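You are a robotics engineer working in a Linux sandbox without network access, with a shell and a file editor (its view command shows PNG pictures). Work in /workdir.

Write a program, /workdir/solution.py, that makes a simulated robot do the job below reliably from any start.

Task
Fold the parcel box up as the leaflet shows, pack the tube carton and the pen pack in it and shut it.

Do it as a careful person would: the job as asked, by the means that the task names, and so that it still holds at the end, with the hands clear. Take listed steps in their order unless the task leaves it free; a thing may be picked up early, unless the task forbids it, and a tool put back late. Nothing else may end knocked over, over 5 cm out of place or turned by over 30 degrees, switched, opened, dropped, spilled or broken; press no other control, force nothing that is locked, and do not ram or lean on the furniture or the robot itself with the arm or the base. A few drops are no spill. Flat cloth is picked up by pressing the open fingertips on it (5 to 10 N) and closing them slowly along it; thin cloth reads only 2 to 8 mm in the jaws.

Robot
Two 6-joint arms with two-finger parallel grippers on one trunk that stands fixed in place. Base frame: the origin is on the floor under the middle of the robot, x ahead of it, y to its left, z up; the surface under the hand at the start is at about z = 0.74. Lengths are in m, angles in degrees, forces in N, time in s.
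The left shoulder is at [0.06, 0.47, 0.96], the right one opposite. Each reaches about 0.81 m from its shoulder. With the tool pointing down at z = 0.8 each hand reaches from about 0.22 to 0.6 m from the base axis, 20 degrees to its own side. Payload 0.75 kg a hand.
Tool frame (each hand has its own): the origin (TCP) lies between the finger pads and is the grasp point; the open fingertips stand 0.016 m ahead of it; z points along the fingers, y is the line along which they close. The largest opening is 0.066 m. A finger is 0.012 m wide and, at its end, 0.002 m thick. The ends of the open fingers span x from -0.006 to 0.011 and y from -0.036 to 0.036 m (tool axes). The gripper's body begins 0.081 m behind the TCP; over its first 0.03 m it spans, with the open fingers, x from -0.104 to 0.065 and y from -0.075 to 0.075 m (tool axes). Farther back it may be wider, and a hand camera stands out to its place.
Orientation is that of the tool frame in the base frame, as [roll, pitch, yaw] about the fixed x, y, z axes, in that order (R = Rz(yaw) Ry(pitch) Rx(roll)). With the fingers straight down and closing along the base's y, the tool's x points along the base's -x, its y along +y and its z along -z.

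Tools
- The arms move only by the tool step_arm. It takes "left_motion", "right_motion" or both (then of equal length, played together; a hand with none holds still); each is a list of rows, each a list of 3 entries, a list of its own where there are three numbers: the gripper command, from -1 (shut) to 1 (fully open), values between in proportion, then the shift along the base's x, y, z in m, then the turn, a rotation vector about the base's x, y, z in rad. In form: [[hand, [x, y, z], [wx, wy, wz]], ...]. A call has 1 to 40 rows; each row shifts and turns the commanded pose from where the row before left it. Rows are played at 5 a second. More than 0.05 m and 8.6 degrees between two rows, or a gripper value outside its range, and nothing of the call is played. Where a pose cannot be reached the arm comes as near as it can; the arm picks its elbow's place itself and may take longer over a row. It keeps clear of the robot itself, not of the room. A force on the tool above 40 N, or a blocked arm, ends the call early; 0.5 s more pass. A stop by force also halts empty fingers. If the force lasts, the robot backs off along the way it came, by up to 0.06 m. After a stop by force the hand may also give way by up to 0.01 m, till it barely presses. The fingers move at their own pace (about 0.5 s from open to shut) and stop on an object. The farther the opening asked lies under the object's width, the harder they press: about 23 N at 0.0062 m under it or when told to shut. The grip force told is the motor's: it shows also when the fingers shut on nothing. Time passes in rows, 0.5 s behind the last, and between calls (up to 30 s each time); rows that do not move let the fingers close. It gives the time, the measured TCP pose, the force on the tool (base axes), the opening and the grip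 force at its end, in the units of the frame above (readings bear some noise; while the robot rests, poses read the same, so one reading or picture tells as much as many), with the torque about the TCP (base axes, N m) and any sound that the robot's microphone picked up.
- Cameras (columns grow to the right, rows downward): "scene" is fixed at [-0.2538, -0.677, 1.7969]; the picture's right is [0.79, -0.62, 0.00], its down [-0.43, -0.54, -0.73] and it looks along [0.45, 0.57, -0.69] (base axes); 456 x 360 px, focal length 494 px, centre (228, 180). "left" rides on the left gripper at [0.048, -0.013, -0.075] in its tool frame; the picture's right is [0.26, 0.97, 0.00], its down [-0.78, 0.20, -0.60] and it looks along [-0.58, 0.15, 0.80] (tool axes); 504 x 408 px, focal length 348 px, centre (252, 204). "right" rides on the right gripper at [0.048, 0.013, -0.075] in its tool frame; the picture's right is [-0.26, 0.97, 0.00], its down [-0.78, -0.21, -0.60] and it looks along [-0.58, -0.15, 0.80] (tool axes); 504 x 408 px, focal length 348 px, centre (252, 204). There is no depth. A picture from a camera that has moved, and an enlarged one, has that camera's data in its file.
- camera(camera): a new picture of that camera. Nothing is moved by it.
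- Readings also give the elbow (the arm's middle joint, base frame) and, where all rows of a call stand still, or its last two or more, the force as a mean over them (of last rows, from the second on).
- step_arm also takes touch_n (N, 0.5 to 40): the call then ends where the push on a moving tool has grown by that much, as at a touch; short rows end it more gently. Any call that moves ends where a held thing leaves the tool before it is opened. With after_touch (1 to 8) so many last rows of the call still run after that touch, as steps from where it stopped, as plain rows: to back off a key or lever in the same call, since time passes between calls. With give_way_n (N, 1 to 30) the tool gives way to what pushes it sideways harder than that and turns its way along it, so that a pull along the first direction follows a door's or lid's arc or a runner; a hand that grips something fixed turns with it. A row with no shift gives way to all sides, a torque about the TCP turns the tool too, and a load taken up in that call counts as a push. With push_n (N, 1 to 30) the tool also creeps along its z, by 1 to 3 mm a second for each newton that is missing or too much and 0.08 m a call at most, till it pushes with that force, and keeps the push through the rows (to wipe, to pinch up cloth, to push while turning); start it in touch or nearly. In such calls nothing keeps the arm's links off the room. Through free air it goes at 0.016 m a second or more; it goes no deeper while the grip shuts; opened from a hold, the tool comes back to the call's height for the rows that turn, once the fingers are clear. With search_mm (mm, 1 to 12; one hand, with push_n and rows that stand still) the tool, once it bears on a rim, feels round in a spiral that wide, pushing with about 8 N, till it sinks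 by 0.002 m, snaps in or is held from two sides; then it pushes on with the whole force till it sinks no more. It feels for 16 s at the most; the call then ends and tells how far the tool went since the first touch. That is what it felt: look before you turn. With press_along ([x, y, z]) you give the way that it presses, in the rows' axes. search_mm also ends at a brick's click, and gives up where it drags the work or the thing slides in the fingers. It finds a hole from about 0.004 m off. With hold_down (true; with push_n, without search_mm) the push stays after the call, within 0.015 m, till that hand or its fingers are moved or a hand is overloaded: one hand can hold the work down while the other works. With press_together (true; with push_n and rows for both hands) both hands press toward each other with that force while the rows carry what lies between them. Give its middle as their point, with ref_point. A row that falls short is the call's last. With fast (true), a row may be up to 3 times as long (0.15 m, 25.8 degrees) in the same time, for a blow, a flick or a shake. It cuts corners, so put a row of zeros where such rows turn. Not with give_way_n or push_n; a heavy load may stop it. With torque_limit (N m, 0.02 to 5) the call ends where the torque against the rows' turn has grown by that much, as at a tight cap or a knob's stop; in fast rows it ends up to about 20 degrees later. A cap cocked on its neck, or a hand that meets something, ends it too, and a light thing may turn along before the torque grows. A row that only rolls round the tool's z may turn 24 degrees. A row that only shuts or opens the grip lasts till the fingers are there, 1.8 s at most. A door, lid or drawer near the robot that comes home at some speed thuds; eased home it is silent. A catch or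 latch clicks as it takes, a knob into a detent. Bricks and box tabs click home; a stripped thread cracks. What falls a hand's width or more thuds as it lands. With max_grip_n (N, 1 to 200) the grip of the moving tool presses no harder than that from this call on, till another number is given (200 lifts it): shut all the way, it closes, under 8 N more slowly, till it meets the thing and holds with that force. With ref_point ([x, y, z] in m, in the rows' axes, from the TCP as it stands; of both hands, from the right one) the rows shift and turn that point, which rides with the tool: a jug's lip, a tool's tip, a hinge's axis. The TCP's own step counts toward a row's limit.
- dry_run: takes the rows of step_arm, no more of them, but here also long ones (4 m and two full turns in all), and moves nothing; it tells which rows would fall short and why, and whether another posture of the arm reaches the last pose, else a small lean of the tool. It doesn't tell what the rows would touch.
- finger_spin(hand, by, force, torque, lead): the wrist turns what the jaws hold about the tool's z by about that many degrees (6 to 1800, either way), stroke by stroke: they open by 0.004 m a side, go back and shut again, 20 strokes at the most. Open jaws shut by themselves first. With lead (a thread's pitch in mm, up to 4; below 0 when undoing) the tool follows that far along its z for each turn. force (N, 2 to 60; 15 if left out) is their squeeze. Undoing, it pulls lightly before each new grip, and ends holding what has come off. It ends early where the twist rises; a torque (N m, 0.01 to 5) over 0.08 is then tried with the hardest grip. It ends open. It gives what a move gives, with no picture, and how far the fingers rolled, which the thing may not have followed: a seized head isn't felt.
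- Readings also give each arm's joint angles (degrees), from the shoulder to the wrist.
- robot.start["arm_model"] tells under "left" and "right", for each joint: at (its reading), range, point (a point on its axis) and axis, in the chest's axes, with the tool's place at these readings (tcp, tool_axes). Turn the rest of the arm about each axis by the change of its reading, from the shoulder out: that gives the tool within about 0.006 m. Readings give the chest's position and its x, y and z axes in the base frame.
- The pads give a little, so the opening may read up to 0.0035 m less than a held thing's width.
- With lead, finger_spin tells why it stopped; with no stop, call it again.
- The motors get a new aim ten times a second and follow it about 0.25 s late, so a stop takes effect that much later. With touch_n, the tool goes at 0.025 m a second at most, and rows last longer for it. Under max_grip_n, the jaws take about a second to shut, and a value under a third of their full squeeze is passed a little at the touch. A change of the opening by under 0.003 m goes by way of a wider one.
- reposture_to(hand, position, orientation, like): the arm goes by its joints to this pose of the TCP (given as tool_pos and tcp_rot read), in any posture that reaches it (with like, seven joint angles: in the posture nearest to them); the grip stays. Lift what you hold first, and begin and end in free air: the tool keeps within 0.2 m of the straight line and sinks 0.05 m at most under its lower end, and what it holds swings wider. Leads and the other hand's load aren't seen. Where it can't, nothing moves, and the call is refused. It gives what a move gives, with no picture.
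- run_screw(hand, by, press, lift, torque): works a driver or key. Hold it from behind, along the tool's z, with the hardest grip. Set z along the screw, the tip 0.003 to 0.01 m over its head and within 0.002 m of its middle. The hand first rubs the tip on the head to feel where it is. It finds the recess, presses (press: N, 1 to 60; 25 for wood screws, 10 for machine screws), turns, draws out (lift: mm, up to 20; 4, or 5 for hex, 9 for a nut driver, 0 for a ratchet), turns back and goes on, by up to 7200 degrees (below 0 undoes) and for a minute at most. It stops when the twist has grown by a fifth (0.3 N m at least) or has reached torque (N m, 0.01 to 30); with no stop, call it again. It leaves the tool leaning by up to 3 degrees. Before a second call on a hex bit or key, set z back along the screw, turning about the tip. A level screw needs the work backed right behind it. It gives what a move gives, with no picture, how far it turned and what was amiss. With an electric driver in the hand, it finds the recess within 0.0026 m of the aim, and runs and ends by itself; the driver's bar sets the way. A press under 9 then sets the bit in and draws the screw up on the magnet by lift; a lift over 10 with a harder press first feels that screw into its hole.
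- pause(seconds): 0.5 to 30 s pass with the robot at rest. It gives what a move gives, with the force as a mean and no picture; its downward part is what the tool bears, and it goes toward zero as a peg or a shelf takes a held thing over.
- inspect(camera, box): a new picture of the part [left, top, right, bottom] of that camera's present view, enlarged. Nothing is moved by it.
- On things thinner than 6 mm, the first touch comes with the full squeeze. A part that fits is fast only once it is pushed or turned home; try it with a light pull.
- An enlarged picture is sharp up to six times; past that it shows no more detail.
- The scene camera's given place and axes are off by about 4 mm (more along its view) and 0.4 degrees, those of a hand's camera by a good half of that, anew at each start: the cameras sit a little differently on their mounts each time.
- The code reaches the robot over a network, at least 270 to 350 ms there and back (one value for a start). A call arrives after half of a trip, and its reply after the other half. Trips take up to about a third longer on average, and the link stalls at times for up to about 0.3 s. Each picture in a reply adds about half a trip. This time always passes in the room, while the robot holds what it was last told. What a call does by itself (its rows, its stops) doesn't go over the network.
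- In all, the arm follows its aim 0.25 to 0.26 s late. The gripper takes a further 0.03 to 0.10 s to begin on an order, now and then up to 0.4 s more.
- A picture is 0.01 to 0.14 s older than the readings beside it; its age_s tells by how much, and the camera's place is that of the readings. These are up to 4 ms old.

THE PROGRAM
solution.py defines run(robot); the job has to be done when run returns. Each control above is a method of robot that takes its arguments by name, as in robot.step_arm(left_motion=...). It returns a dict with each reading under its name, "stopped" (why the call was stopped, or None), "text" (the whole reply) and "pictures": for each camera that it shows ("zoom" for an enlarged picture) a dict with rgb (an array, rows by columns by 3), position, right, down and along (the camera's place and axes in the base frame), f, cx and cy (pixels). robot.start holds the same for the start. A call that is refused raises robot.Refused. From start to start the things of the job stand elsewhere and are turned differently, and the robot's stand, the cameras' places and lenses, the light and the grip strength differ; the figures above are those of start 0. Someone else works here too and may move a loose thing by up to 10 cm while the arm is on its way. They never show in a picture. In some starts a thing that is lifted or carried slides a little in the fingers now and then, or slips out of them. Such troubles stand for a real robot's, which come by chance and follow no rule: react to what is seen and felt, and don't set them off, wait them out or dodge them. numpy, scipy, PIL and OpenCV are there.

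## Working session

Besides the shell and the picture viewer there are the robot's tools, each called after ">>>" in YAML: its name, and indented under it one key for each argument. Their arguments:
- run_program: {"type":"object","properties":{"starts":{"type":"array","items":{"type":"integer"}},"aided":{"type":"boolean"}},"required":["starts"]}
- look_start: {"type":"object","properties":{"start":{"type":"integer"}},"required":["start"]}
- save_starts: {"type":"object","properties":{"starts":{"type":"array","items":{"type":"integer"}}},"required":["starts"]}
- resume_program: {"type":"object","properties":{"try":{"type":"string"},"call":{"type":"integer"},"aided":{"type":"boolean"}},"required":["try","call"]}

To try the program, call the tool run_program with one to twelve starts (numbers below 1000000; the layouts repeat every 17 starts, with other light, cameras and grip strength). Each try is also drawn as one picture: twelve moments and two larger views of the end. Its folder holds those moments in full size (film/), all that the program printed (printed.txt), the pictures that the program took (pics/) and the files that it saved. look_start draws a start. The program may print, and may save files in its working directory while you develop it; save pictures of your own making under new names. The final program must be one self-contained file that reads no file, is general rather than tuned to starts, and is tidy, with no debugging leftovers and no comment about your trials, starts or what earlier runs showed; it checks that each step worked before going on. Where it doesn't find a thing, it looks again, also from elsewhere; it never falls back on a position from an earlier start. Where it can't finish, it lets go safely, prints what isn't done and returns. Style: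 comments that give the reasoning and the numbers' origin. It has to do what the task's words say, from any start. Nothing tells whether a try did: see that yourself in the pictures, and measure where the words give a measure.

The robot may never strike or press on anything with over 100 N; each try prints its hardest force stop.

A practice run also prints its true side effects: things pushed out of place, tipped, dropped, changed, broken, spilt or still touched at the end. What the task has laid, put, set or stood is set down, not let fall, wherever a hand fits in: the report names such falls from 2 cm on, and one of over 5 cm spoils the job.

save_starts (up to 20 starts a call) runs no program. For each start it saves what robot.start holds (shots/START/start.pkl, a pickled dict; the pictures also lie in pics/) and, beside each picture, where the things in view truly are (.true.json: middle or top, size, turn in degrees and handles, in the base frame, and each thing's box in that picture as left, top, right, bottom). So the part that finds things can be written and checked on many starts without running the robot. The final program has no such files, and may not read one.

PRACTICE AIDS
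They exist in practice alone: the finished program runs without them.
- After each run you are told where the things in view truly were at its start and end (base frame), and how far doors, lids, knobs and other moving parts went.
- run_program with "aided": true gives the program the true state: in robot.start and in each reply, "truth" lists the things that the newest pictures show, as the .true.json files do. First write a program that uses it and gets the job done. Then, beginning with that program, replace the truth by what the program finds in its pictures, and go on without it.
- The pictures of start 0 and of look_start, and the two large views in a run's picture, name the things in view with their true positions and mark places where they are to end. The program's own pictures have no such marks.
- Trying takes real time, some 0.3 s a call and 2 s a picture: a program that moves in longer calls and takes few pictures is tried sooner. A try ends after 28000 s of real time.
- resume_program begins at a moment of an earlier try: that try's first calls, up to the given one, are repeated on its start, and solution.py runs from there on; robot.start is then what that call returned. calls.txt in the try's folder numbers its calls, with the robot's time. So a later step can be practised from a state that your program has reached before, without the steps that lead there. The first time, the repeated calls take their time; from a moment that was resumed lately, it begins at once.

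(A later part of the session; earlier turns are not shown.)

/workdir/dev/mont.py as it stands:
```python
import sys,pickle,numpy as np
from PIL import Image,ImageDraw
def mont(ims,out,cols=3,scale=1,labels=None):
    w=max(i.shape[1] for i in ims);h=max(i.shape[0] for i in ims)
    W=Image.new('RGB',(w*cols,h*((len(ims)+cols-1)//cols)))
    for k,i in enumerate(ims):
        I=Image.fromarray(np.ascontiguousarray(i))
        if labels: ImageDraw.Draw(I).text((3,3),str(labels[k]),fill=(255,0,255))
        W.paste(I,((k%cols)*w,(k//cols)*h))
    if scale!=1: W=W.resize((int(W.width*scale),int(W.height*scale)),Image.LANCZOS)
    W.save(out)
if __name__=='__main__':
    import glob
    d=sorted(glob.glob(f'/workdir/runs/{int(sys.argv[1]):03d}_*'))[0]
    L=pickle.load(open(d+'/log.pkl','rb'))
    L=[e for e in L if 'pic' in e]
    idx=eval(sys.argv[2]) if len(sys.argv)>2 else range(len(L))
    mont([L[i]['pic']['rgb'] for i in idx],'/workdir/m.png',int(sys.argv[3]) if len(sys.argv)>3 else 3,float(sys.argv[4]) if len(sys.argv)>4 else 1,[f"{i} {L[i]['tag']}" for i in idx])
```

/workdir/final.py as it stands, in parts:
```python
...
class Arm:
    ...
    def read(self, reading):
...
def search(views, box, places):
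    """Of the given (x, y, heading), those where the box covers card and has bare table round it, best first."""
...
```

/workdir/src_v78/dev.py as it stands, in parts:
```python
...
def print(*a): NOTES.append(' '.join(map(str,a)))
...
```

>>> run_program:
  starts: [3400,3401,3402,3404,3407,3408,3409,3410,3411,3413,3415,3416]
  aided: false

```text
start 3400: the program ran to its end; ended at 1445 s after 570 calls; force stops 0; side effects: none; picture: runs/079_start3400/film.png
truly, at the start (base frame, m): parcel box middle [0.346, 0.224, 0.741], turned -174.0 degrees; tube carton middle [0.379, 0.504, 0.749], turned 63.0 degrees; parcel box inside top [0.347, 0.222, 0.743], turned -174.0 degrees; pen pack middle [0.402, -0.307, 0.749], turned -64.0 degrees; parcel box inner wall middle [0.33, 0.379, 0.741], turned to 0.0 degrees (shut 90.0, open 0.0); parcel box wall top middle [0.333, 0.354, 0.741], turned to -0.0 degrees (shut 90.0, open 0.0); parcel box front wall middle [0.336, 0.328, 0.741], turned to -0.0 degrees (shut 90.0, open 0.0); parcel box left front ear middle [0.449, 0.342, 0.741], turned to -0.0 degrees (shut 90.0, open 0.0); parcel box right front ear middle [0.222, 0.318, 0.741], turned to -0.0 degrees (shut 90.0, open 0.0); parcel box left side middle [0.46, 0.236, 0.741], turned to 0.0 degrees (shut 90.0, open 0.0); parcel box right side middle [0.233, 0.212, 0.741], turned to 0.0 degrees (shut 90.0, open 0.0); parcel box back wall middle [0.357, 0.12, 0.741], turned to -0.0 degrees (shut 90.0, open 0.0); yellow painting shirt middle [0.64, 0.531, 0.778], its own corners (two of the hem, then the upper outer ends) [[0.662, 0.561, 0.745], [0.652, 0.503, 0.745], [0.672, 0.436, 0.745], [0.596, 0.581, 0.745]], the middle of its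 top edge [0.635, 0.496, 0.804], 17% lying open; parcel box left back ear middle [0.47, 0.133, 0.741], turned to 0.0 degrees (shut 90.0, open 0.0); parcel box right back ear middle [0.244, 0.109, 0.741], turned to 0.0 degrees (shut 90.0, open 0.0)
truly, at the end (base frame, m): parcel box middle [0.41, 0.03, 0.741], turned -179.0 degrees; parcel box inside top [0.41, 0.028, 0.743], turned -179.0 degrees; yellow painting shirt middle [0.64, 0.531, 0.778], its own corners (two of the hem, then the upper outer ends) [[0.662, 0.561, 0.745], [0.652, 0.503, 0.745], [0.672, 0.436, 0.745], [0.596, 0.581, 0.745]], the middle of its top edge [0.635, 0.496, 0.804], 17% lying open
truly, parts that move: parcel box inner wall turns from 90 (shut) to 0 (open) degrees: 0 at the start, -0.1 to 107 on the way, 92.9 at the end; parcel box wall top turns from 90 (shut) to 0 (open) degrees: -0 at the start, -0 to 100.7 on the way, 86.2 at the end; parcel box front wall turns from 90 (shut) to 0 (open) degrees: -0 at the start, -0.1 to 91.2 on the way, 89.4 at the end; parcel box left front ear turns from 90 (shut) to 0 (open) degrees: -0 at the start, -55.4 to 143.3 on the way, 89.6 at the end; parcel box right front ear turns from 90 (shut) to 0 (open) degrees: -0 at the start, -35.9 to 144.5 on the way, 89.6 at the end; parcel box left side turns from 90 (shut) to 0 (open) degrees: 0 at the start, 0 to 137.5 on the way, 89 at the end; parcel box right side turns from 90 (shut) to 0 (open) degrees: 0 at the start, 0 to 145.4 on the way, 89.5 at the end; parcel box back wall turns from 90 (shut) to 0 (open) degrees: -0 at the start, -1.4 to 90.6 on the way, 87.3 at the end
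The box is folded, packed and shut.

start 3401: the program ran to its end; ended at 1379 s after 528 calls; force stops 0; side effects: none; picture: runs/079_start3401/film.png
truly, at the start (base frame, m): parcel box middle [0.424, 0.027, 0.741], turned 172.0 degrees; tube carton middle [0.349, 0.321, 0.749], turned -64.0 degrees; parcel box inside top [0.424, 0.025, 0.743], turned 172.0 degrees; pen pack middle [0.441, -0.358, 0.749], turned 44.0 degrees; parcel box lid middle [0.398, -0.175, 0.741], turned to 0.0 degrees (shut 90.0, open 0.0); parcel box right lid wing middle [0.294, -0.164, 0.741], turned to 0.0 degrees (shut 90.0, open 0.0); parcel box lid flap middle [0.385, -0.269, 0.741], turned to 0.0 degrees (shut 90.0, open 0.0); parcel box back wall middle [0.411, -0.077, 0.741], turned to -0.0 degrees (shut 90.0, open 0.0); parcel box left lid wing middle [0.501, -0.191, 0.741], turned to 0.0 degrees (shut 90.0, open 0.0); parcel box right back ear middle [0.298, -0.061, 0.741], turned to 0.0 degrees (shut 90.0, open 0.0); parcel box right front ear middle [0.326, 0.148, 0.741], turned to -0.0 degrees (shut 90.0, open 0.0); parcel box right side middle [0.311, 0.042, 0.741], turned to 0.0 degrees (shut 90.0, open 0.0); parcel box left back ear middle [0.524, -0.091, 0.741], turned to 0.0 degrees (shut 90.0, open 0.0); parcel box front wall middle [0.438, 0.13, 0.741], turned to -0.0 degrees (shut 90.0, open 0.0); parcel box wall top middle [0.442, 0.156, 0.741], turned to -0.0 degrees (shut 90.0, open 0.0); parcel box inner wall middle [0.445, 0.181, 0.741], turned to 0.0 degrees (shut 90.0, open 0.0)
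truly, at the end (base frame, m): parcel box middle [0.393, 0.03, 0.741], turned -179.0 degrees; parcel box inside top [0.394, 0.028, 0.743], turned -179.0 degrees
truly, parts that move: parcel box lid turns from 90 (shut) to 0 (open) degrees: 0 at the start, -1.4 to 94.2 on the way, 94.2 at the end; parcel box right lid wing turns from 90 (shut) to 0 (open) degrees: 0 at the start, 0 to 164 on the way, 97.1 at the end; parcel box lid flap turns from 90 (shut) to 0 (open) degrees: 0 at the start, 0 to 130.9 on the way, 85.4 at the end; parcel box back wall turns from 90 (shut) to 0 (open) degrees: -0 at the start, -1.3 to 90.6 on the way, 87.3 at the end; parcel box left lid wing turns from 90 (shut) to 0 (open) degrees: 0 at the start, 0 to 168 on the way, 98.5 at the end; parcel box right back ear turns from 90 (shut) to 0 (open) degrees: 0 at the start, -36.5 to 150.7 on the way, 89.4 at the end; parcel box right front ear turns from 90 (shut) to 0 (open) degrees: -0 at the start, -39.5 to 143.6 on the way, 89.6 at the end; parcel box right side turns from 90 (shut) to 0 (open) degrees: 0 at the start, 0 to 148.6 on the way, 90.2 at the end
The box is folded, packed and shut.

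start 3402: the program ran to its end; ended at 1533 s after 604 calls; force stops 0; side effects: none; picture: runs/079_start3402/film.png
truly, at the start (base frame, m): parcel box middle [0.446, 0.064, 0.741], turned 171.0 degrees; tube carton middle [0.328, 0.384, 0.749], turned -169.0 degrees; parcel box inside top [0.446, 0.063, 0.743], turned 171.0 degrees; pen pack middle [0.369, -0.331, 0.749], turned 126.0 degrees; parcel box right front ear middle [0.349, 0.187, 0.741], turned to -0.0 degrees (shut 90.0, open 0.0); parcel box right lid wing middle [0.313, -0.124, 0.741], turned to 0.0 degrees (shut 90.0, open 0.0); parcel box front wall middle [0.462, 0.168, 0.741], turned to -0.0 degrees (shut 90.0, open 0.0); parcel box wall top middle [0.466, 0.193, 0.741], turned to -0.0 degrees (shut 90.0, open 0.0); parcel box inner wall middle [0.469, 0.218, 0.741], turned to 0.0 degrees (shut 90.0, open 0.0); parcel box right back ear middle [0.318, -0.021, 0.741], turned to 0.0 degrees (shut 90.0, open 0.0); parcel box lid middle [0.416, -0.137, 0.741], turned to 0.0 degrees (shut 90.0, open 0.0); parcel box right side middle [0.333, 0.081, 0.741], turned to 0.0 degrees (shut 90.0, open 0.0); parcel box back wall middle [0.431, -0.039, 0.741], turned to -0.0 degrees (shut 90.0, open 0.0); parcel box lid flap middle [0.402, -0.23, 0.741], turned to 0.0 degrees (shut 90.0, open 0.0); parcel box left lid wing middle [0.519, -0.155, 0.741], turned to 0.0 degrees (shut 90.0, open 0.0); parcel box left front ear middle [0.575, 0.153, 0.741], turned to -0.0 degrees (shut 90.0, open 0.0)
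truly, at the end (base frame, m): parcel box middle [0.396, 0.033, 0.741], turned -179.0 degrees; parcel box inside top [0.396, 0.032, 0.743], turned -179.0 degrees
truly, parts that move: parcel box right front ear turns from 90 (shut) to 0 (open) degrees: -0 at the start, -35.9 to 143.4 on the way, 89.6 at the end; parcel box right lid wing turns from 90 (shut) to 0 (open) degrees: 0 at the start, 0 to 163.8 on the way, 96.7 at the end; parcel box front wall turns from 90 (shut) to 0 (open) degrees: -0 at the start, -0.1 to 90.5 on the way, 89.4 at the end; parcel box wall top turns from 90 (shut) to 0 (open) degrees: -0 at the start, -0 to 103.4 on the way, 87.1 at the end; parcel box inner wall turns from 90 (shut) to 0 (open) degrees: 0 at the start, 0 to 103.9 on the way, 92 at the end; parcel box right back ear turns from 90 (shut) to 0 (open) degrees: 0 at the start, -32.2 to 151.2 on the way, 89.4 at the end; parcel box lid turns from 90 (shut) to 0 (open) degrees: 0 at the start, -0.4 to 93.7 on the way, 93.7 at the end; parcel box right side turns from 90 (shut) to 0 (open) degrees: 0 at the start, 0 to 147.6 on the way, 89.5 at the end
The box is folded, packed and shut.

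start 3404: the program ran to its end; ended at 1432 s after 557 calls; force stops 0; side effects: none; picture: runs/079_start3404/film.png
truly, at the start (base frame, m): parcel box middle [0.37, 0.096, 0.741], turned 147.0 degrees; tube carton middle [0.336, 0.452, 0.749], turned -32.0 degrees; parcel box inside top [0.369, 0.094, 0.743], turned 147.0 degrees; pen pack middle [0.405, -0.34, 0.749], turned -98.0 degrees; parcel box inner wall middle [0.454, 0.226, 0.741], turned to 0.0 degrees (shut 90.0, open 0.0); parcel box wall top middle [0.44, 0.205, 0.741], turned to -0.0 degrees (shut 90.0, open 0.0); parcel box right front ear middle [0.332, 0.247, 0.741], turned to -0.0 degrees (shut 90.0, open 0.0); parcel box front wall middle [0.426, 0.183, 0.741], turned to -0.0 degrees (shut 90.0, open 0.0); parcel box left front ear middle [0.523, 0.124, 0.741], turned to -0.0 degrees (shut 90.0, open 0.0); parcel box right side middle [0.274, 0.158, 0.741], turned to 0.0 degrees (shut 90.0, open 0.0); parcel box lid middle [0.259, -0.075, 0.741], turned to 0.0 degrees (shut 90.0, open 0.0); parcel box back wall middle [0.313, 0.008, 0.741], turned to -0.0 degrees (shut 90.0, open 0.0); yellow painting shirt middle [0.64, 0.431, 0.778], its own corners (two of the hem, then the upper outer ends) [[0.662, 0.461, 0.745], [0.652, 0.403, 0.745], [0.672, 0.336, 0.745], [0.596, 0.481, 0.745]], the middle of its top edge [0.635, 0.396, 0.804], 17% lying open; parcel box left lid wing middle [0.345, -0.134, 0.741], turned to 0.0 degrees (shut 90.0, open 0.0); parcel box left back ear middle [0.409, -0.053, 0.741], turned to 0.0 degrees (shut 90.0, open 0.0); washing basket middle [0.645, 0.42, 0.77], turned -90.0 degrees
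truly, at the end (base frame, m): 
truly, parts that move: parcel box inner wall turns from 90 (shut) to 0 (open) degrees: 0 at the start, -1.2 to 106.8 on the way, 90.4 at the end; parcel box wall top turns from 90 (shut) to 0 (open) degrees: -0 at the start, -0 to 106 on the way, 88.7 at the end; parcel box right front ear turns from 90 (shut) to 0 (open) degrees: -0 at the start, -35.6 to 143.9 on the way, 89.6 at the end; parcel box front wall turns from 90 (shut) to 0 (open) degrees: -0 at the start, -0.1 to 91.4 on the way, 89.3 at the end; parcel box left front ear turns from 90 (shut) to 0 (open) degrees: -0 at the start, -55.7 to 142.8 on the way, 89.6 at the end; parcel box right side turns from 90 (shut) to 0 (open) degrees: 0 at the start, 0 to 145.4 on the way, 89.6 at the end; parcel box lid turns from 90 (shut) to 0 (open) degrees: 0 at the start, -0.3 to 94.7 on the way, 94.7 at the end; parcel box back wall turns from 90 (shut) to 0 (open) degrees: -0 at the start, -1 to 90.6 on the way, 87.4 at the end
The box is folded, packed and shut.

start 3407: the program ran to its end; ended at 1422 s after 559 calls; force stops 0; side effects: none; picture: runs/079_start3407/film.png
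truly, at the start (base frame, m): parcel box middle [0.325, 0.046, 0.741], turned -158.0 degrees; tube carton middle [0.34, 0.37, 0.749], turned -16.0 degrees; parcel box inside top [0.325, 0.045, 0.743], turned -158.0 degrees; pen pack middle [0.425, -0.402, 0.749], turned 73.0 degrees; parcel box left front ear middle [0.391, 0.188, 0.741], turned to -0.0 degrees (shut 90.0, open 0.0); parcel box right lid wing middle [0.304, -0.184, 0.741], turned to 0.0 degrees (shut 90.0, open 0.0); parcel box lid middle [0.4, -0.142, 0.741], turned to 0.0 degrees (shut 90.0, open 0.0); parcel box inner wall middle [0.267, 0.191, 0.741], turned to 0.0 degrees (shut 90.0, open 0.0); parcel box wall top middle [0.277, 0.167, 0.741], turned to -0.0 degrees (shut 90.0, open 0.0); parcel box right back ear middle [0.257, -0.092, 0.741], turned to 0.0 degrees (shut 90.0, open 0.0); parcel box front wall middle [0.286, 0.143, 0.741], turned to -0.0 degrees (shut 90.0, open 0.0); parcel box back wall middle [0.363, -0.05, 0.741], turned to -0.0 degrees (shut 90.0, open 0.0); parcel box left side middle [0.431, 0.089, 0.741], turned to 0.0 degrees (shut 90.0, open 0.0); parcel box lid flap middle [0.435, -0.23, 0.741], turned to 0.0 degrees (shut 90.0, open 0.0); parcel box right side middle [0.219, 0.004, 0.741], turned to 0.0 degrees (shut 90.0, open 0.0); parcel box left lid wing middle [0.498, -0.107, 0.741], turned to 0.0 degrees (shut 90.0, open 0.0)
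truly, at the end (base frame, m): parcel box middle [0.389, 0.042, 0.741], turned -179.0 degrees; parcel box inside top [0.389, 0.04, 0.743], turned -179.0 degrees
truly, parts that move: parcel box left front ear turns from 90 (shut) to 0 (open) degrees: -0 at the start, -57.9 to 143.1 on the way, 89.6 at the end; parcel box right lid wing turns from 90 (shut) to 0 (open) degrees: 0 at the start, 0 to 156.9 on the way, 92.4 at the end; parcel box lid turns from 90 (shut) to 0 (open) degrees: 0 at the start, -0.3 to 93.8 on the way, 93.8 at the end; parcel box inner wall turns from 90 (shut) to 0 (open) degrees: 0 at the start, -0.1 to 106.8 on the way, 90.8 at the end; parcel box wall top turns from 90 (shut) to 0 (open) degrees: -0 at the start, -0 to 103.5 on the way, 88.3 at the end; parcel box right back ear turns from 90 (shut) to 0 (open) degrees: 0 at the start, -19.2 to 151.4 on the way, 89.6 at the end; parcel box front wall turns from 90 (shut) to 0 (open) degrees: -0 at the start, -0.1 to 90.5 on the way, 89.3 at the end; parcel box back wall turns from 90 (shut) to 0 (open) degrees: -0 at the start, -1 to 90.6 on the way, 87.3 at the end
The box is folded, packed and shut.

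start 3408: the program ran to its end; ended at 1441 s after 572 calls; force stops 0; side effects: none; picture: runs/079_start3408/film.png
truly, at the start (base frame, m): parcel box middle [0.444, 0.202, 0.741], turned 162.0 degrees; tube carton middle [0.501, 0.484, 0.749], turned 7.0 degrees; parcel box inside top [0.443, 0.2, 0.743], turned 162.0 degrees; pen pack middle [0.39, -0.206, 0.749], turned 81.0 degrees; parcel box right lid wing middle [0.28, 0.039, 0.741], turned to 0.0 degrees (shut 90.0, open 0.0); parcel box lid middle [0.38, 0.009, 0.741], turned to 0.0 degrees (shut 90.0, open 0.0); parcel box right back ear middle [0.303, 0.14, 0.741], turned to 0.0 degrees (shut 90.0, open 0.0); parcel box lid flap middle [0.35, -0.081, 0.741], turned to 0.0 degrees (shut 90.0, open 0.0); parcel box back wall middle [0.411, 0.103, 0.741], turned to -0.0 degrees (shut 90.0, open 0.0); parcel box left lid wing middle [0.478, -0.027, 0.741], turned to 0.0 degrees (shut 90.0, open 0.0); parcel box right front ear middle [0.369, 0.339, 0.741], turned to -0.0 degrees (shut 90.0, open 0.0); parcel box front wall middle [0.477, 0.301, 0.741], turned to -0.0 degrees (shut 90.0, open 0.0); parcel box wall top middle [0.485, 0.326, 0.741], turned to -0.0 degrees (shut 90.0, open 0.0); parcel box right side middle [0.335, 0.238, 0.741], turned to 0.0 degrees (shut 90.0, open 0.0); parcel box inner wall middle [0.493, 0.35, 0.741], turned to 0.0 degrees (shut 90.0, open 0.0); parcel box left back ear middle [0.519, 0.068, 0.741], turned to 0.0 degrees (shut 90.0, open 0.0)
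truly, at the end (base frame, m): parcel box middle [0.393, 0.037, 0.741], turned -180.0 degrees; parcel box inside top [0.393, 0.035, 0.743], turned -180.0 degrees
truly, parts that move: parcel box right lid wing turns from 90 (shut) to 0 (open) degrees: 0 at the start, 0 to 159.3 on the way, 93 at the end; parcel box lid turns from 90 (shut) to 0 (open) degrees: 0 at the start, -0.8 to 93.4 on the way, 93.4 at the end; parcel box right back ear turns from 90 (shut) to 0 (open) degrees: 0 at the start, -27.9 to 151 on the way, 89.5 at the end; parcel box lid flap turns from 90 (shut) to 0 (open) degrees: 0 at the start, 0 to 128.9 on the way, 86.5 at the end; parcel box back wall turns from 90 (shut) to 0 (open) degrees: -0 at the start, -1.2 to 90.6 on the way, 88.7 at the end; parcel box left lid wing turns from 90 (shut) to 0 (open) degrees: 0 at the start, 0 to 165.4 on the way, 96.1 at the end; parcel box right front ear turns from 90 (shut) to 0 (open) degrees: -0 at the start, -36 to 144 on the way, 89.6 at the end; parcel box front wall turns from 90 (shut) to 0 (open) degrees: -0 at the start, -0.1 to 91.2 on the way, 89.4 at the end
The box is folded, packed and shut.

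start 3409: the program ran to its end; ended at 1492 s after 587 calls; force stops 0; side effects: none; picture: runs/079_start3409/film.png
truly, at the start (base frame, m): parcel box middle [0.454, 0.127, 0.741], turned 170.0 degrees; tube carton middle [0.544, 0.4, 0.749], turned -158.0 degrees; parcel box inside top [0.454, 0.125, 0.743], turned 170.0 degrees; pen pack middle [0.544, -0.263, 0.749], turned -7.0 degrees; parcel box right front ear middle [0.359, 0.251, 0.741], turned to -0.0 degrees (shut 90.0, open 0.0); parcel box right lid wing middle [0.316, -0.059, 0.741], turned to 0.0 degrees (shut 90.0, open 0.0); parcel box inner wall middle [0.48, 0.28, 0.741], turned to 0.0 degrees (shut 90.0, open 0.0); parcel box wall top middle [0.476, 0.255, 0.741], turned to -0.0 degrees (shut 90.0, open 0.0); parcel box front wall middle [0.471, 0.23, 0.741], turned to -0.0 degrees (shut 90.0, open 0.0); parcel box lid middle [0.42, -0.074, 0.741], turned to -0.0 degrees (shut 90.0, open 0.0); parcel box lid flap middle [0.404, -0.167, 0.741], turned to 0.0 degrees (shut 90.0, open 0.0); parcel box right side middle [0.341, 0.146, 0.741], turned to 0.0 degrees (shut 90.0, open 0.0); parcel box back wall middle [0.436, 0.024, 0.741], turned to -0.0 degrees (shut 90.0, open 0.0); parcel box left lid wing middle [0.522, -0.094, 0.741], turned to 0.0 degrees (shut 90.0, open 0.0); parcel box left front ear middle [0.584, 0.213, 0.741], turned to -0.0 degrees (shut 90.0, open 0.0); parcel box left back ear middle [0.549, 0.005, 0.741], turned to 0.0 degrees (shut 90.0, open 0.0)
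truly, at the end (base frame, m): parcel box middle [0.419, 0.034, 0.741], turned 179.0 degrees; parcel box inside top [0.419, 0.032, 0.743], turned 179.0 degrees
truly, parts that move: parcel box right front ear turns from 90 (shut) to 0 (open) degrees: -0 at the start, -35.1 to 143.6 on the way, 89.6 at the end; parcel box right lid wing turns from 90 (shut) to 0 (open) degrees: 0 at the start, 0 to 158 on the way, 92.9 at the end; parcel box inner wall turns from 90 (shut) to 0 (open) degrees: 0 at the start, -0.2 to 108.2 on the way, 96.6 at the end; parcel box wall top turns from 90 (shut) to 0 (open) degrees: -0 at the start, -0 to 100.2 on the way, 82.5 at the end; parcel box front wall turns from 90 (shut) to 0 (open) degrees: -0 at the start, -0.2 to 91.2 on the way, 89.4 at the end; parcel box lid turns from 90 (shut) to 0 (open) degrees: -0 at the start, -0.4 to 94.8 on the way, 94.8 at the end; parcel box lid flap turns from 90 (shut) to 0 (open) degrees: 0 at the start, 0 to 131.5 on the way, 84.9 at the end; parcel box right side turns from 90 (shut) to 0 (open) degrees: 0 at the start, 0 to 144.6 on the way, 89.6 at the end
The box is folded, packed and shut.

start 3410: the program ran to its end; ended at 1516 s after 573 calls; force stops 0; side effects: none; picture: runs/079_start3410/film.png
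truly, at the start (base frame, m): parcel box middle [0.289, 0.129, 0.741], turned 178.0 degrees; tube carton middle [0.357, 0.44, 0.749], turned -118.0 degrees; parcel box inside top [0.289, 0.128, 0.743], turned 178.0 degrees; pen pack middle [0.376, -0.247, 0.749], turned 85.0 degrees; parcel box back wall middle [0.285, 0.025, 0.741], turned to -0.0 degrees (shut 90.0, open 0.0); parcel box lid middle [0.281, -0.074, 0.741], turned to 0.0 degrees (shut 90.0, open 0.0); parcel box left back ear middle [0.399, 0.022, 0.741], turned to 0.0 degrees (shut 90.0, open 0.0); parcel box left lid wing middle [0.385, -0.081, 0.741], turned to 0.0 degrees (shut 90.0, open 0.0); parcel box left side middle [0.403, 0.125, 0.741], turned to 0.0 degrees (shut 90.0, open 0.0); parcel box lid flap middle [0.278, -0.168, 0.741], turned to 0.0 degrees (shut 90.0, open 0.0); parcel box inner wall middle [0.295, 0.285, 0.741], turned to 0.0 degrees (shut 90.0, open 0.0); parcel box wall top middle [0.294, 0.26, 0.741], turned to -0.0 degrees (shut 90.0, open 0.0); parcel box left front ear middle [0.407, 0.232, 0.741], turned to -0.0 degrees (shut 90.0, open 0.0); parcel box front wall middle [0.293, 0.234, 0.741], turned to -0.0 degrees (shut 90.0, open 0.0); yellow painting shirt middle [0.639, 0.481, 0.778], its own corners (two of the hem, then the upper outer ends) [[0.662, 0.511, 0.745], [0.652, 0.453, 0.745], [0.671, 0.387, 0.745], [0.596, 0.532, 0.745]], the middle of its top edge [0.635, 0.446, 0.804], 17% lying open; washing basket middle [0.645, 0.47, 0.77], turned -90.0 degrees
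truly, at the end (base frame, m): parcel box middle [0.401, 0.035, 0.741], turned -179.0 degrees; parcel box inside top [0.401, 0.033, 0.743], turned -179.0 degrees
truly, parts that move: parcel box back wall turns from 90 (shut) to 0 (open) degrees: -0 at the start, -0.5 to 90.6 on the way, 87.3 at the end; parcel box lid turns from 90 (shut) to 0 (open) degrees: 0 at the start, -0.3 to 93.6 on the way, 93.6 at the end; parcel box left back ear turns from 90 (shut) to 0 (open) degrees: 0 at the start, -12 to 150 on the way, 89.4 at the end; parcel box left lid wing turns from 90 (shut) to 0 (open) degrees: 0 at the start, 0 to 164.7 on the way, 94.7 at the end; parcel box left side turns from 90 (shut) to 0 (open) degrees: 0 at the start, 0 to 138.2 on the way, 89.5 at the end; parcel box lid flap turns from 90 (shut) to 0 (open) degrees: 0 at the start, 0 to 132.3 on the way, 86 at the end; parcel box inner wall turns from 90 (shut) to 0 (open) degrees: 0 at the start, 0 to 108.8 on the way, 94.6 at the end; parcel box wall top turns from 90 (shut) to 0 (open) degrees: -0 at the start, -0 to 98.5 on the way, 84.5 at the end
The box is folded, packed and shut.

start 3411: the program ran to its end; ended at 1511 s after 568 calls; force stops 0; side effects: none; picture: runs/079_start3411/film.png
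truly, at the start (base frame, m): parcel box middle [0.365, 0.142, 0.741], turned 148.0 degrees; tube carton middle [0.39, 0.402, 0.749], turned -131.0 degrees; parcel box inside top [0.364, 0.14, 0.743], turned 148.0 degrees; pen pack middle [0.394, -0.266, 0.749], turned -24.0 degrees; parcel box left lid wing middle [0.345, -0.088, 0.741], turned to 0.0 degrees (shut 90.0, open 0.0); parcel box left back ear middle [0.407, -0.006, 0.741], turned to 0.0 degrees (shut 90.0, open 0.0); parcel box lid middle [0.258, -0.031, 0.741], turned to -0.0 degrees (shut 90.0, open 0.0); parcel box back wall middle [0.31, 0.053, 0.741], turned to -0.0 degrees (shut 90.0, open 0.0); parcel box lid flap middle [0.208, -0.111, 0.741], turned to 0.0 degrees (shut 90.0, open 0.0); parcel box right front ear middle [0.325, 0.293, 0.741], turned to -0.0 degrees (shut 90.0, open 0.0); parcel box inner wall middle [0.447, 0.274, 0.741], turned to 0.0 degrees (shut 90.0, open 0.0); parcel box wall top middle [0.434, 0.252, 0.741], turned to -0.0 degrees (shut 90.0, open 0.0); parcel box front wall middle [0.42, 0.23, 0.741], turned to -0.0 degrees (shut 90.0, open 0.0); parcel box left side middle [0.462, 0.082, 0.741], turned to 0.0 degrees (shut 90.0, open 0.0); parcel box right lid wing middle [0.168, 0.022, 0.741], turned to 0.0 degrees (shut 90.0, open 0.0); parcel box right side middle [0.268, 0.202, 0.741], turned to 0.0 degrees (shut 90.0, open 0.0)
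truly, at the end (base frame, m): parcel box inside top [0.391, 0.038, 0.743], turned -179.0 degrees
truly, parts that move: parcel box left lid wing turns from 90 (shut) to 0 (open) degrees: 0 at the start, 0 to 167.9 on the way, 96.4 at the end; parcel box left back ear turns from 90 (shut) to 0 (open) degrees: 0 at the start, -11 to 150.1 on the way, 89.4 at the end; parcel box lid turns from 90 (shut) to 0 (open) degrees: -0 at the start, -0.4 to 94.8 on the way, 94.8 at the end; parcel box back wall turns from 90 (shut) to 0 (open) degrees: -0 at the start, -1.3 to 90.5 on the way, 87.4 at the end; parcel box lid flap turns from 90 (shut) to 0 (open) degrees: 0 at the start, 0 to 130.4 on the way, 84.8 at the end; parcel box right front ear turns from 90 (shut) to 0 (open) degrees: -0 at the start, -32.9 to 143 on the way, 89.6 at the end; parcel box inner wall turns from 90 (shut) to 0 (open) degrees: 0 at the start, -0.5 to 106.1 on the way, 91.3 at the end; parcel box wall top turns from 90 (shut) to 0 (open) degrees: -0 at the start, -0 to 101.2 on the way, 87.8 at the end
The box is folded, packed and shut.

start 3413: the program ran to its end; ended at 1342 s after 523 calls; force stops 0; side effects: none; picture: runs/079_start3413/film.png
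truly, at the start (base frame, m): parcel box middle [0.415, 0.093, 0.741], turned 170.0 degrees; tube carton middle [0.453, 0.344, 0.749], turned -149.0 degrees; parcel box inside top [0.414, 0.091, 0.743], turned 170.0 degrees; pen pack middle [0.489, -0.32, 0.749], turned -141.0 degrees; parcel box right front ear middle [0.32, 0.217, 0.741], turned to -0.0 degrees (shut 90.0, open 0.0); parcel box inner wall middle [0.441, 0.246, 0.741], turned to 0.0 degrees (shut 90.0, open 0.0); parcel box wall top middle [0.437, 0.221, 0.741], turned to -0.0 degrees (shut 90.0, open 0.0); parcel box front wall middle [0.432, 0.196, 0.741], turned to -0.0 degrees (shut 90.0, open 0.0); parcel box lid middle [0.381, -0.107, 0.741], turned to 0.0 degrees (shut 90.0, open 0.0); parcel box right lid wing middle [0.277, -0.093, 0.741], turned to 0.0 degrees (shut 90.0, open 0.0); parcel box right side middle [0.302, 0.112, 0.741], turned to 0.0 degrees (shut 90.0, open 0.0); parcel box lid flap middle [0.365, -0.2, 0.741], turned to 0.0 degrees (shut 90.0, open 0.0); parcel box back wall middle [0.397, -0.01, 0.741], turned to -0.0 degrees (shut 90.0, open 0.0); parcel box right back ear middle [0.285, 0.01, 0.741], turned to 0.0 degrees (shut 90.0, open 0.0); parcel box left lid wing middle [0.483, -0.128, 0.741], turned to 0.0 degrees (shut 90.0, open 0.0); parcel box left front ear middle [0.545, 0.179, 0.741], turned to -0.0 degrees (shut 90.0, open 0.0)
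truly, at the end (base frame, m): parcel box inside top [0.392, 0.034, 0.743], turned -179.0 degrees
truly, parts that move: parcel box right front ear turns from 90 (shut) to 0 (open) degrees: -0 at the start, -33.4 to 143.4 on the way, 89.6 at the end; parcel box inner wall turns from 90 (shut) to 0 (open) degrees: 0 at the start, 0 to 108.4 on the way, 93 at the end; parcel box wall top turns from 90 (shut) to 0 (open) degrees: -0 at the start, -0 to 100.7 on the way, 86.1 at the end; parcel box front wall turns from 90 (shut) to 0 (open) degrees: -0 at the start, -0.1 to 91.2 on the way, 89.4 at the end; parcel box lid turns from 90 (shut) to 0 (open) degrees: 0 at the start, -0.3 to 94.7 on the way, 94.7 at the end; parcel box right lid wing turns from 90 (shut) to 0 (open) degrees: 0 at the start, 0 to 158 on the way, 93 at the end; parcel box right side turns from 90 (shut) to 0 (open) degrees: 0 at the start, 0 to 144.1 on the way, 89.6 at the end; parcel box lid flap turns from 90 (shut) to 0 (open) degrees: 0 at the start, 0 to 133 on the way, 84.9 at the end
The box is folded, packed and shut.

start 3415: the program ran to its end; ended at 1410 s after 554 calls; force stops 0; side effects: none; picture: runs/079_start3415/film.png
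truly, at the start (base frame, m): parcel box middle [0.41, -0.077, 0.741], turned 30.0 degrees; tube carton middle [0.329, 0.355, 0.749], turned -30.0 degrees; parcel box inside top [0.409, -0.075, 0.743], turned 30.0 degrees; pen pack middle [0.338, -0.344, 0.749], turned -99.0 degrees; parcel box lid middle [0.307, 0.099, 0.741], turned to 0.0 degrees (shut 90.0, open 0.0); parcel box back wall middle [0.357, 0.013, 0.741], turned to -0.0 degrees (shut 90.0, open 0.0); parcel box right lid wing middle [0.395, 0.154, 0.741], turned to 0.0 degrees (shut 90.0, open 0.0); parcel box right back ear middle [0.455, 0.07, 0.741], turned to 0.0 degrees (shut 90.0, open 0.0); parcel box left side middle [0.311, -0.134, 0.741], turned to 0.0 degrees (shut 90.0, open 0.0); parcel box left lid wing middle [0.215, 0.049, 0.741], turned to 0.0 degrees (shut 90.0, open 0.0); parcel box lid flap middle [0.259, 0.18, 0.741], turned to 0.0 degrees (shut 90.0, open 0.0); parcel box left back ear middle [0.259, -0.045, 0.741], turned to 0.0 degrees (shut 90.0, open 0.0); parcel box left front ear middle [0.365, -0.226, 0.741], turned to -0.0 degrees (shut 90.0, open 0.0); parcel box right side middle [0.508, -0.019, 0.741], turned to 0.0 degrees (shut 90.0, open 0.0); parcel box front wall middle [0.462, -0.167, 0.741], turned to -0.0 degrees (shut 90.0, open 0.0); parcel box wall top middle [0.475, -0.189, 0.741], turned to -0.0 degrees (shut 90.0, open 0.0)
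truly, at the end (base frame, m): parcel box wall top middle [0.391, -0.113, 0.787], turned to 88.7 degrees (shut 90.0, open 0.0); parcel box front wall middle [0.391, -0.116, 0.764], turned to 89.3 degrees (shut 90.0, open 0.0); parcel box inner wall middle [0.391, -0.109, 0.765], turned to 90.4 degrees (shut 90.0, open 0.0); parcel box lid flap middle [0.391, -0.104, 0.767], turned to 86.5 degrees (shut 90.0, open 0.0)
truly, parts that move: parcel box lid turns from 90 (shut) to 0 (open) degrees: 0 at the start, -0.3 to 93.1 on the way, 93.1 at the end; parcel box back wall turns from 90 (shut) to 0 (open) degrees: -0 at the start, -1 to 90.6 on the way, 87.2 at the end; parcel box right lid wing turns from 90 (shut) to 0 (open) degrees: 0 at the start, 0 to 166.1 on the way, 96.5 at the end; parcel box right back ear turns from 90 (shut) to 0 (open) degrees: 0 at the start, -10.6 to 150.5 on the way, 89.4 at the end; parcel box left side turns from 90 (shut) to 0 (open) degrees: 0 at the start, 0 to 147.9 on the way, 89.6 at the end; parcel box left lid wing turns from 90 (shut) to 0 (open) degrees: 0 at the start, 0 to 161.9 on the way, 95.6 at the end; parcel box lid flap turns from 90 (shut) to 0 (open) degrees: 0 at the start, 0 to 137.8 on the way, 86.5 at the end; parcel box left back ear turns from 90 (shut) to 0 (open) degrees: 0 at the start, -33.6 to 151.4 on the way, 89.4 at the end
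The box is folded, packed and shut.

start 3416: the program ran to its end; ended at 1294 s after 498 calls; force stops 0; side effects: none; picture: runs/079_start3416/film.png
truly, at the start (base frame, m): parcel box middle [0.444, -0.094, 0.741], turned -6.0 degrees; tube carton middle [0.354, 0.364, 0.749], turned -139.0 degrees; parcel box inside top [0.444, -0.093, 0.743], turned -6.0 degrees; pen pack middle [0.421, -0.434, 0.749], turned -175.0 degrees; parcel box left lid wing middle [0.362, 0.122, 0.741], turned to 0.0 degrees (shut 90.0, open 0.0); parcel box left back ear middle [0.342, 0.021, 0.741], turned to 0.0 degrees (shut 90.0, open 0.0); parcel box lid middle [0.466, 0.108, 0.741], turned to 0.0 degrees (shut 90.0, open 0.0); parcel box back wall middle [0.455, 0.01, 0.741], turned to -0.0 degrees (shut 90.0, open 0.0); parcel box lid flap middle [0.475, 0.202, 0.741], turned to 0.0 degrees (shut 90.0, open 0.0); parcel box left front ear middle [0.32, -0.188, 0.741], turned to -0.0 degrees (shut 90.0, open 0.0); parcel box left side middle [0.331, -0.082, 0.741], turned to 0.0 degrees (shut 90.0, open 0.0); parcel box front wall middle [0.433, -0.198, 0.741], turned to -0.0 degrees (shut 90.0, open 0.0); parcel box wall top middle [0.431, -0.224, 0.741], turned to -0.0 degrees (shut 90.0, open 0.0); parcel box right lid wing middle [0.57, 0.1, 0.741], turned to 0.0 degrees (shut 90.0, open 0.0); parcel box inner wall middle [0.428, -0.249, 0.741], turned to 0.0 degrees (shut 90.0, open 0.0); parcel box right back ear middle [0.568, -0.003, 0.741], turned to 0.0 degrees (shut 90.0, open 0.0)
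truly, at the end (base frame, m): parcel box wall top middle [0.392, -0.115, 0.787], turned to 85.7 degrees (shut 90.0, open 0.0); parcel box front wall middle [0.392, -0.118, 0.764], turned to 89.4 degrees (shut 90.0, open 0.0); parcel box inner wall middle [0.392, -0.111, 0.765], turned to 93.4 degrees (shut 90.0, open 0.0)
truly, parts that move: parcel box left lid wing turns from 90 (shut) to 0 (open) degrees: 0 at the start, 0 to 155.6 on the way, 91.5 at the end; parcel box left back ear turns from 90 (shut) to 0 (open) degrees: 0 at the start, -24.8 to 151.1 on the way, 89.7 at the end; parcel box lid turns from 90 (shut) to 0 (open) degrees: 0 at the start, -0.4 to 93.9 on the way, 93.9 at the end; parcel box back wall turns from 90 (shut) to 0 (open) degrees: -0 at the start, -1.2 to 90.6 on the way, 87.3 at the end; parcel box lid flap turns from 90 (shut) to 0 (open) degrees: 0 at the start, 0 to 133.4 on the way, 85.7 at the end; parcel box left front ear turns from 90 (shut) to 0 (open) degrees: -0 at the start, -36.7 to 143.3 on the way, 89.6 at the end; parcel box left side turns from 90 (shut) to 0 (open) degrees: 0 at the start, 0 to 145.1 on the way, 89.6 at the end; parcel box front wall turns from 90 (shut) to 0 (open) degrees: -0 at the start, -0.2 to 90.9 on the way, 89.4 at the end
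The box is folded, packed and shut.
```

```bash
cd /workdir/dev; cat v1.py; python3 v1.py 79; ls ../runs/079_start3400/film; python3 - <<'E'
import glob,numpy as np
from PIL import Image
from mont import mont
ds=sorted(glob.glob('/workdir/runs/079_start*'))
print(sorted(glob.glob(ds[0]+'/film/*'))[-3:], Image.open(ds[0]+'/film.png').size)
E
```

```text
"""verify unaided runs: python3 v1.py RUN -> m.png (packs in the box before shutting | last look | scene at end); call pattern"""
import sys,glob,numpy as np,re
from PIL import Image
from mont import mont
run=int(sys.argv[1]); ims=[];lab=[]
ds=sorted(glob.glob(f'/workdir/runs/{run:03d}_start*'))
if len(sys.argv)>2: ds=ds[eval('slice(%s)'%sys.argv[2])]
for d in ds:
    k=d.split('start')[-1]
    P=sorted(glob.glob(d+'/pics/*.png'),key=lambda p:int(p.split('/')[-1].split('_')[0]))
    L=[l.split() for l in open(d+'/calls.txt')]
    cams=[int(l[0]) for l in L if l[3]=='camera']
    pauses=[int(l[0]) for l in L if l[3]=='pause']
    after=len([c for c in cams if c>pauses[-1]])
    before=P[:len(P)-after][-2:]
    def red(p):
        a=np.array(Image.open(p).convert('RGB')).astype(float); return ((a[...,0]>1.9*a[...,1])&(a[...,0]>110)).sum()
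    b=max(before,key=red)
    last=sorted(glob.glob(d+'/film/*.png'))[-1]
    sc=Image.open(last).convert('RGB'); w,h=sc.size
    sc=sc.crop((int(w*.38),int(h*.28),int(w*.78),int(h*.68))).resize((336,272),Image.LANCZOS)
    ims+=[np.array(Image.open(b).convert('RGB').resize((336,272))),np.array(sc)]; lab+=[k+' before',k+' end']
    print(k,len(L),'calls; pauses at',pauses,'pictures after the last pause',after)
mont(ims,'/workdir/m.png',4,1,lab)
3400 570 calls; pauses at [151, 193, 219, 227, 241, 248, 368, 403, 560] pictures after the last pause 4
3401 528 calls; pauses at [115, 160, 186, 194, 209, 217, 325, 362, 518] pictures after the last pause 4
3402 604 calls; pauses at [129, 172, 197, 203, 217, 225, 399, 435, 594] pictures after the last pause 4
3404 557 calls; pauses at [118, 175, 200, 207, 221, 229, 354, 392, 550] pictures after the last pause 2
3407 559 calls; pauses at [134, 178, 203, 211, 225, 233, 349, 384, 548] pictures after the last pause 4
3408 572 calls; pauses at [147, 194, 219, 225, 238, 246, 365, 401, 562] pictures after the last pause 4
3409 587 calls; pauses at [104, 157, 182, 190, 204, 212, 390, 423, 577] pictures after the last pause 4
3410 573 calls; pauses at [143, 188, 213, 219, 234, 242, 357, 395, 563] pictures after the last pause 4
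3411 568 calls; pauses at [131, 178, 203, 210, 224, 231, 370, 406, 558] pictures after the last pause 4
3413 523 calls; pauses at [110, 154, 179, 187, 201, 209, 327, 365, 516] pictures after the last pause 2
3415 554 calls; pauses at [128, 183, 207, 214, 228, 236, 348, 391, 544] pictures after the last pause 4
3416 498 calls; pauses at [92, 136, 162, 170, 183, 191, 304, 337, 491] pictures after the last pause 2
00_0s.png
01_51s.png
02_99s.png
03_152s.png
04_220s.png
05_312s.png
06_497s.png
07_694s.png
08_903s.png
09_1060s.png
10_1241s.png
11_1445s.png
['/workdir/runs/079_start3400/film/09_1060s.png', '/workdir/runs/079_start3400/film/10_1241s.png', '/workdir/runs/079_start3400/film/11_1445s.png'] (1280, 1000)
```

View /workdir/m.png

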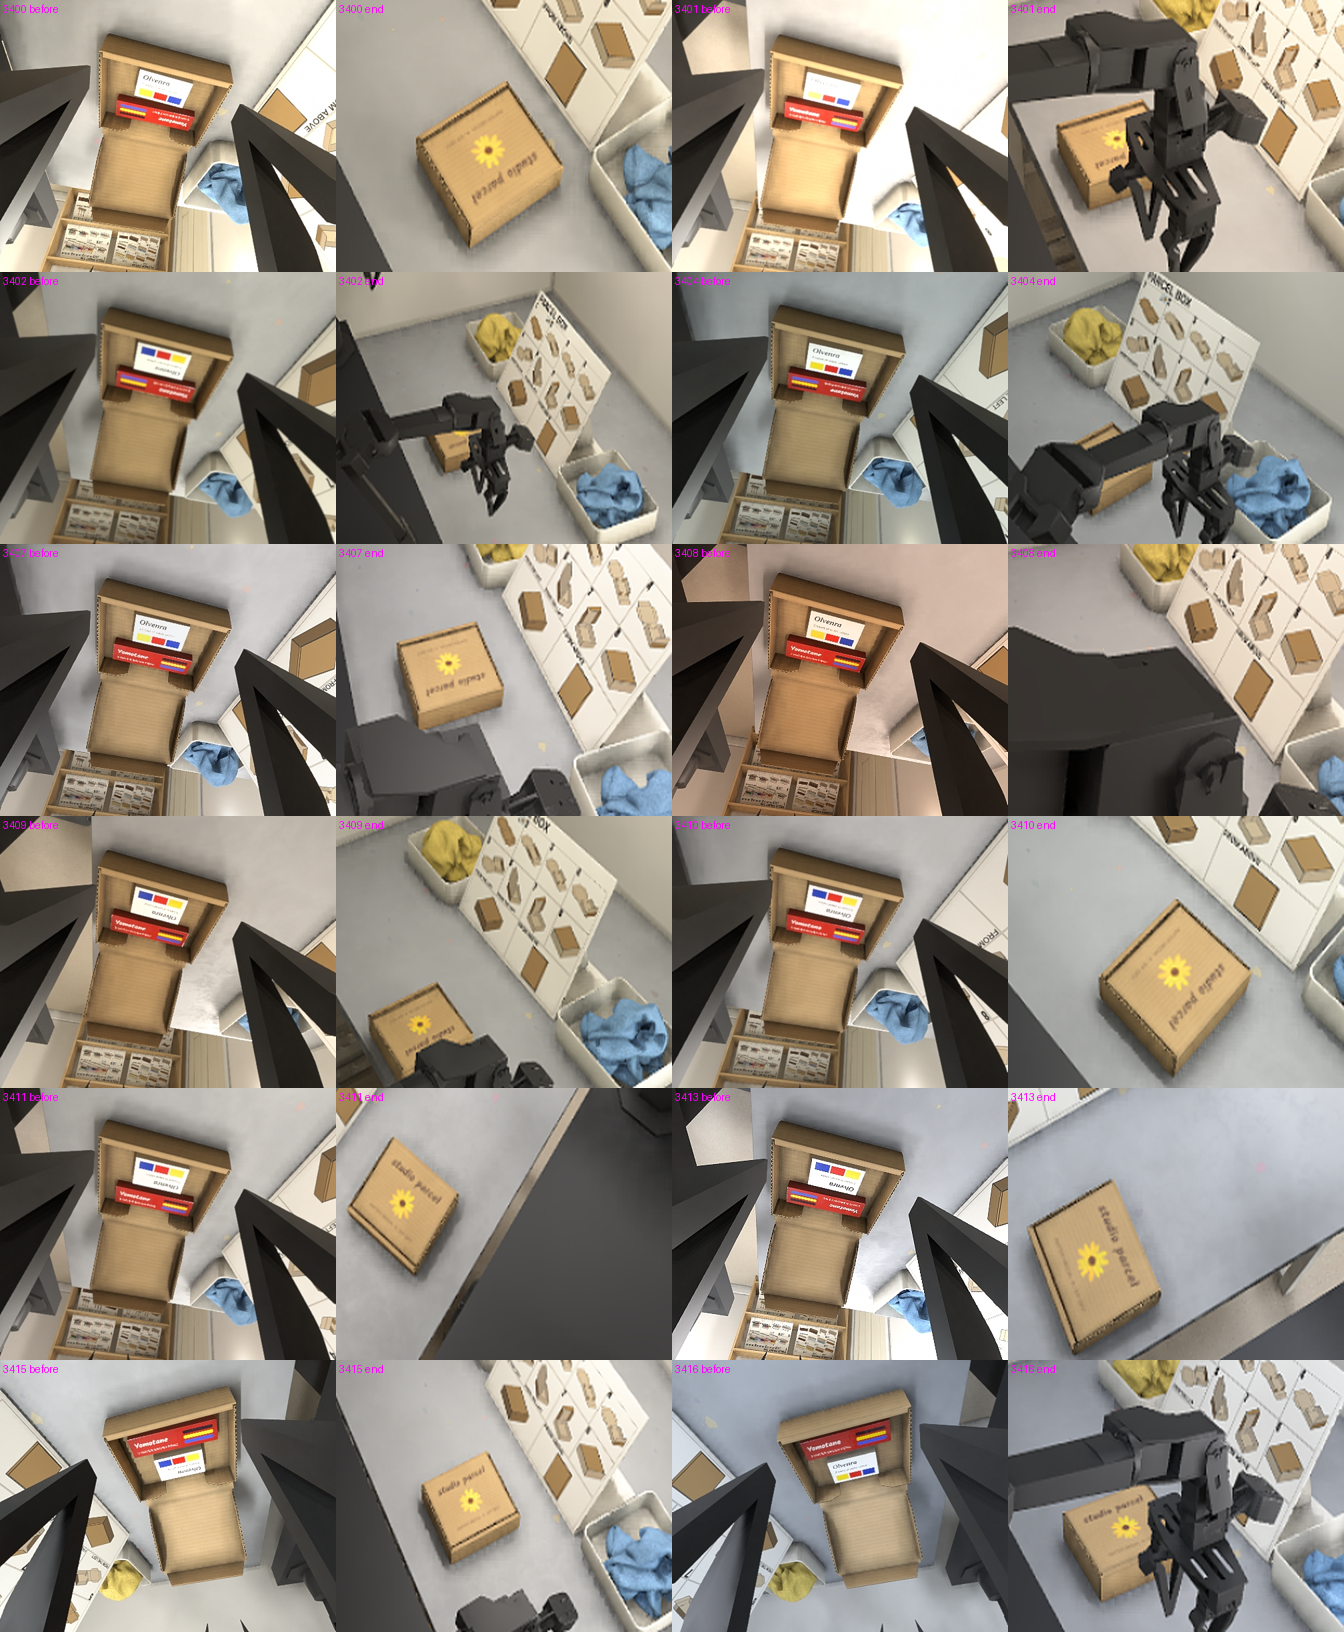

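```bash
cd /workdir; cat > dev/r7.py <<'E'
import glob,re
for d in sorted(glob.glob('/workdir/runs/07[346]_start*')):
    T=open(d+'/notes.txt').read().split('\n'); out=[];last=None;on=0
    for l in T:
        if 'raising the back wall' in l or 'back up' in l: on=1
        m=re.search(r' WT=(\d+)',l)
        if not m: continue
        v=int(m[1])
        if on and last is not None and v!=last:
            tag=re.sub(r'^(== )?\d+ (t=\d+ )?','',l); tag=re.split(r' FW=| WT=',tag)[0][:14]
            out.append(f"{tag}>{v}")
        if not on: first=v
        last=v
    if on: print(d.split('/')[-1].replace('start',''),first,'|',', '.join(out))
E
python3 dev/r7.py | cut -c1-220
```

```text
073_1039 92 | raising the ba>90, folding the wi>89, folding the wi>88
073_1040 90 | raising the ba>89, back up>88, folding the wi>87
073_1043 91 | raising the ba>90, folding the wi>89, folding the wi>88
073_1044 90 | raising the ba>89, folding the wi>88, folding the wi>87, folding the wi>86, back up>87
073_1045 91 | raising the ba>90, folding the wi>88, folding the wi>87
073_1047 90 | back up>88, folding the wi>87, folding the wi>86
073_1049 90 | raising the ba>89, back up>88
073_1054 90 | raising the ba>89, folding the wi>88, folding the wi>87
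073_1057 90 | back up>89, folding the wi>88, folding the wi>87
073_1062 90 | raising the ba>89, back up>88, folding the wi>87, folding the wi>86
073_1069 91 | raising the ba>90, folding the wi>89
073_1071 90 | raising the ba>89, folding the wi>88, folding the wi>87
074_1044 90 | raising the ba>89, folding the wi>88, folding the wi>87, folding the wi>86
074_1047 90 | back up>89, folding the wi>88
074_1069 90 | folding the wi>89
074_1075 91 | raising the ba>90, folding the wi>89, folding the wi>88
074_1077 90 | raising the ba>89, back up>88, folding the wi>87, folding the wi>86
074_1081 90 | raising the ba>89, back up>88, folding the wi>87, folding the wi>86
074_1083 90 | raising the ba>89, back up>88, folding the wi>87, folding the wi>86
074_1084 90 | raising the ba>89, back up>88, folding the wi>87, folding the wi>86
074_1086 90 | folding the wi>89, folding the wi>88
074_1087 90 | raising the ba>89, folding the wi>88, packing:>87
074_15 90 | raising the ba>89, back up>88, shut>87, folding the wi>86
074_46 90 | raising the ba>89, back up>88, folding the wi>87, folding the wi>86
076_2040 90 | raising the ba>89, back up>88, folding the wi>87, folding the wi>86, folding the wi>85
076_2042 91 | raising the ba>90, folding the wi>89
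076_2047 90 | back up>89, folding the wi>88, folding the wi>87, folding the wi>86
076_2048 91 | raising the ba>90, folding the wi>89, folding the wi>88
076_2049 90 | raising the ba>89, back up>88, folding the wi>87
076_2050 84 | raising the ba>83, back up>82, folding the wi>81, folding the wi>80, folding the wi>79
076_2051 90 | raising the ba>89, folding the wi>88, folding the wi>87
076_2060 90 | raising the ba>89, back up>88, folding the wi>87, folding the wi>86, folding the wi>85
076_2072 90 | back up>89, folding the wi>88, folding the wi>87
076_2074 91 | raising the ba>90, back up>89, folding the wi>88, folding the wi>87
076_2091 90 | back up>89, folding the wi>88
```

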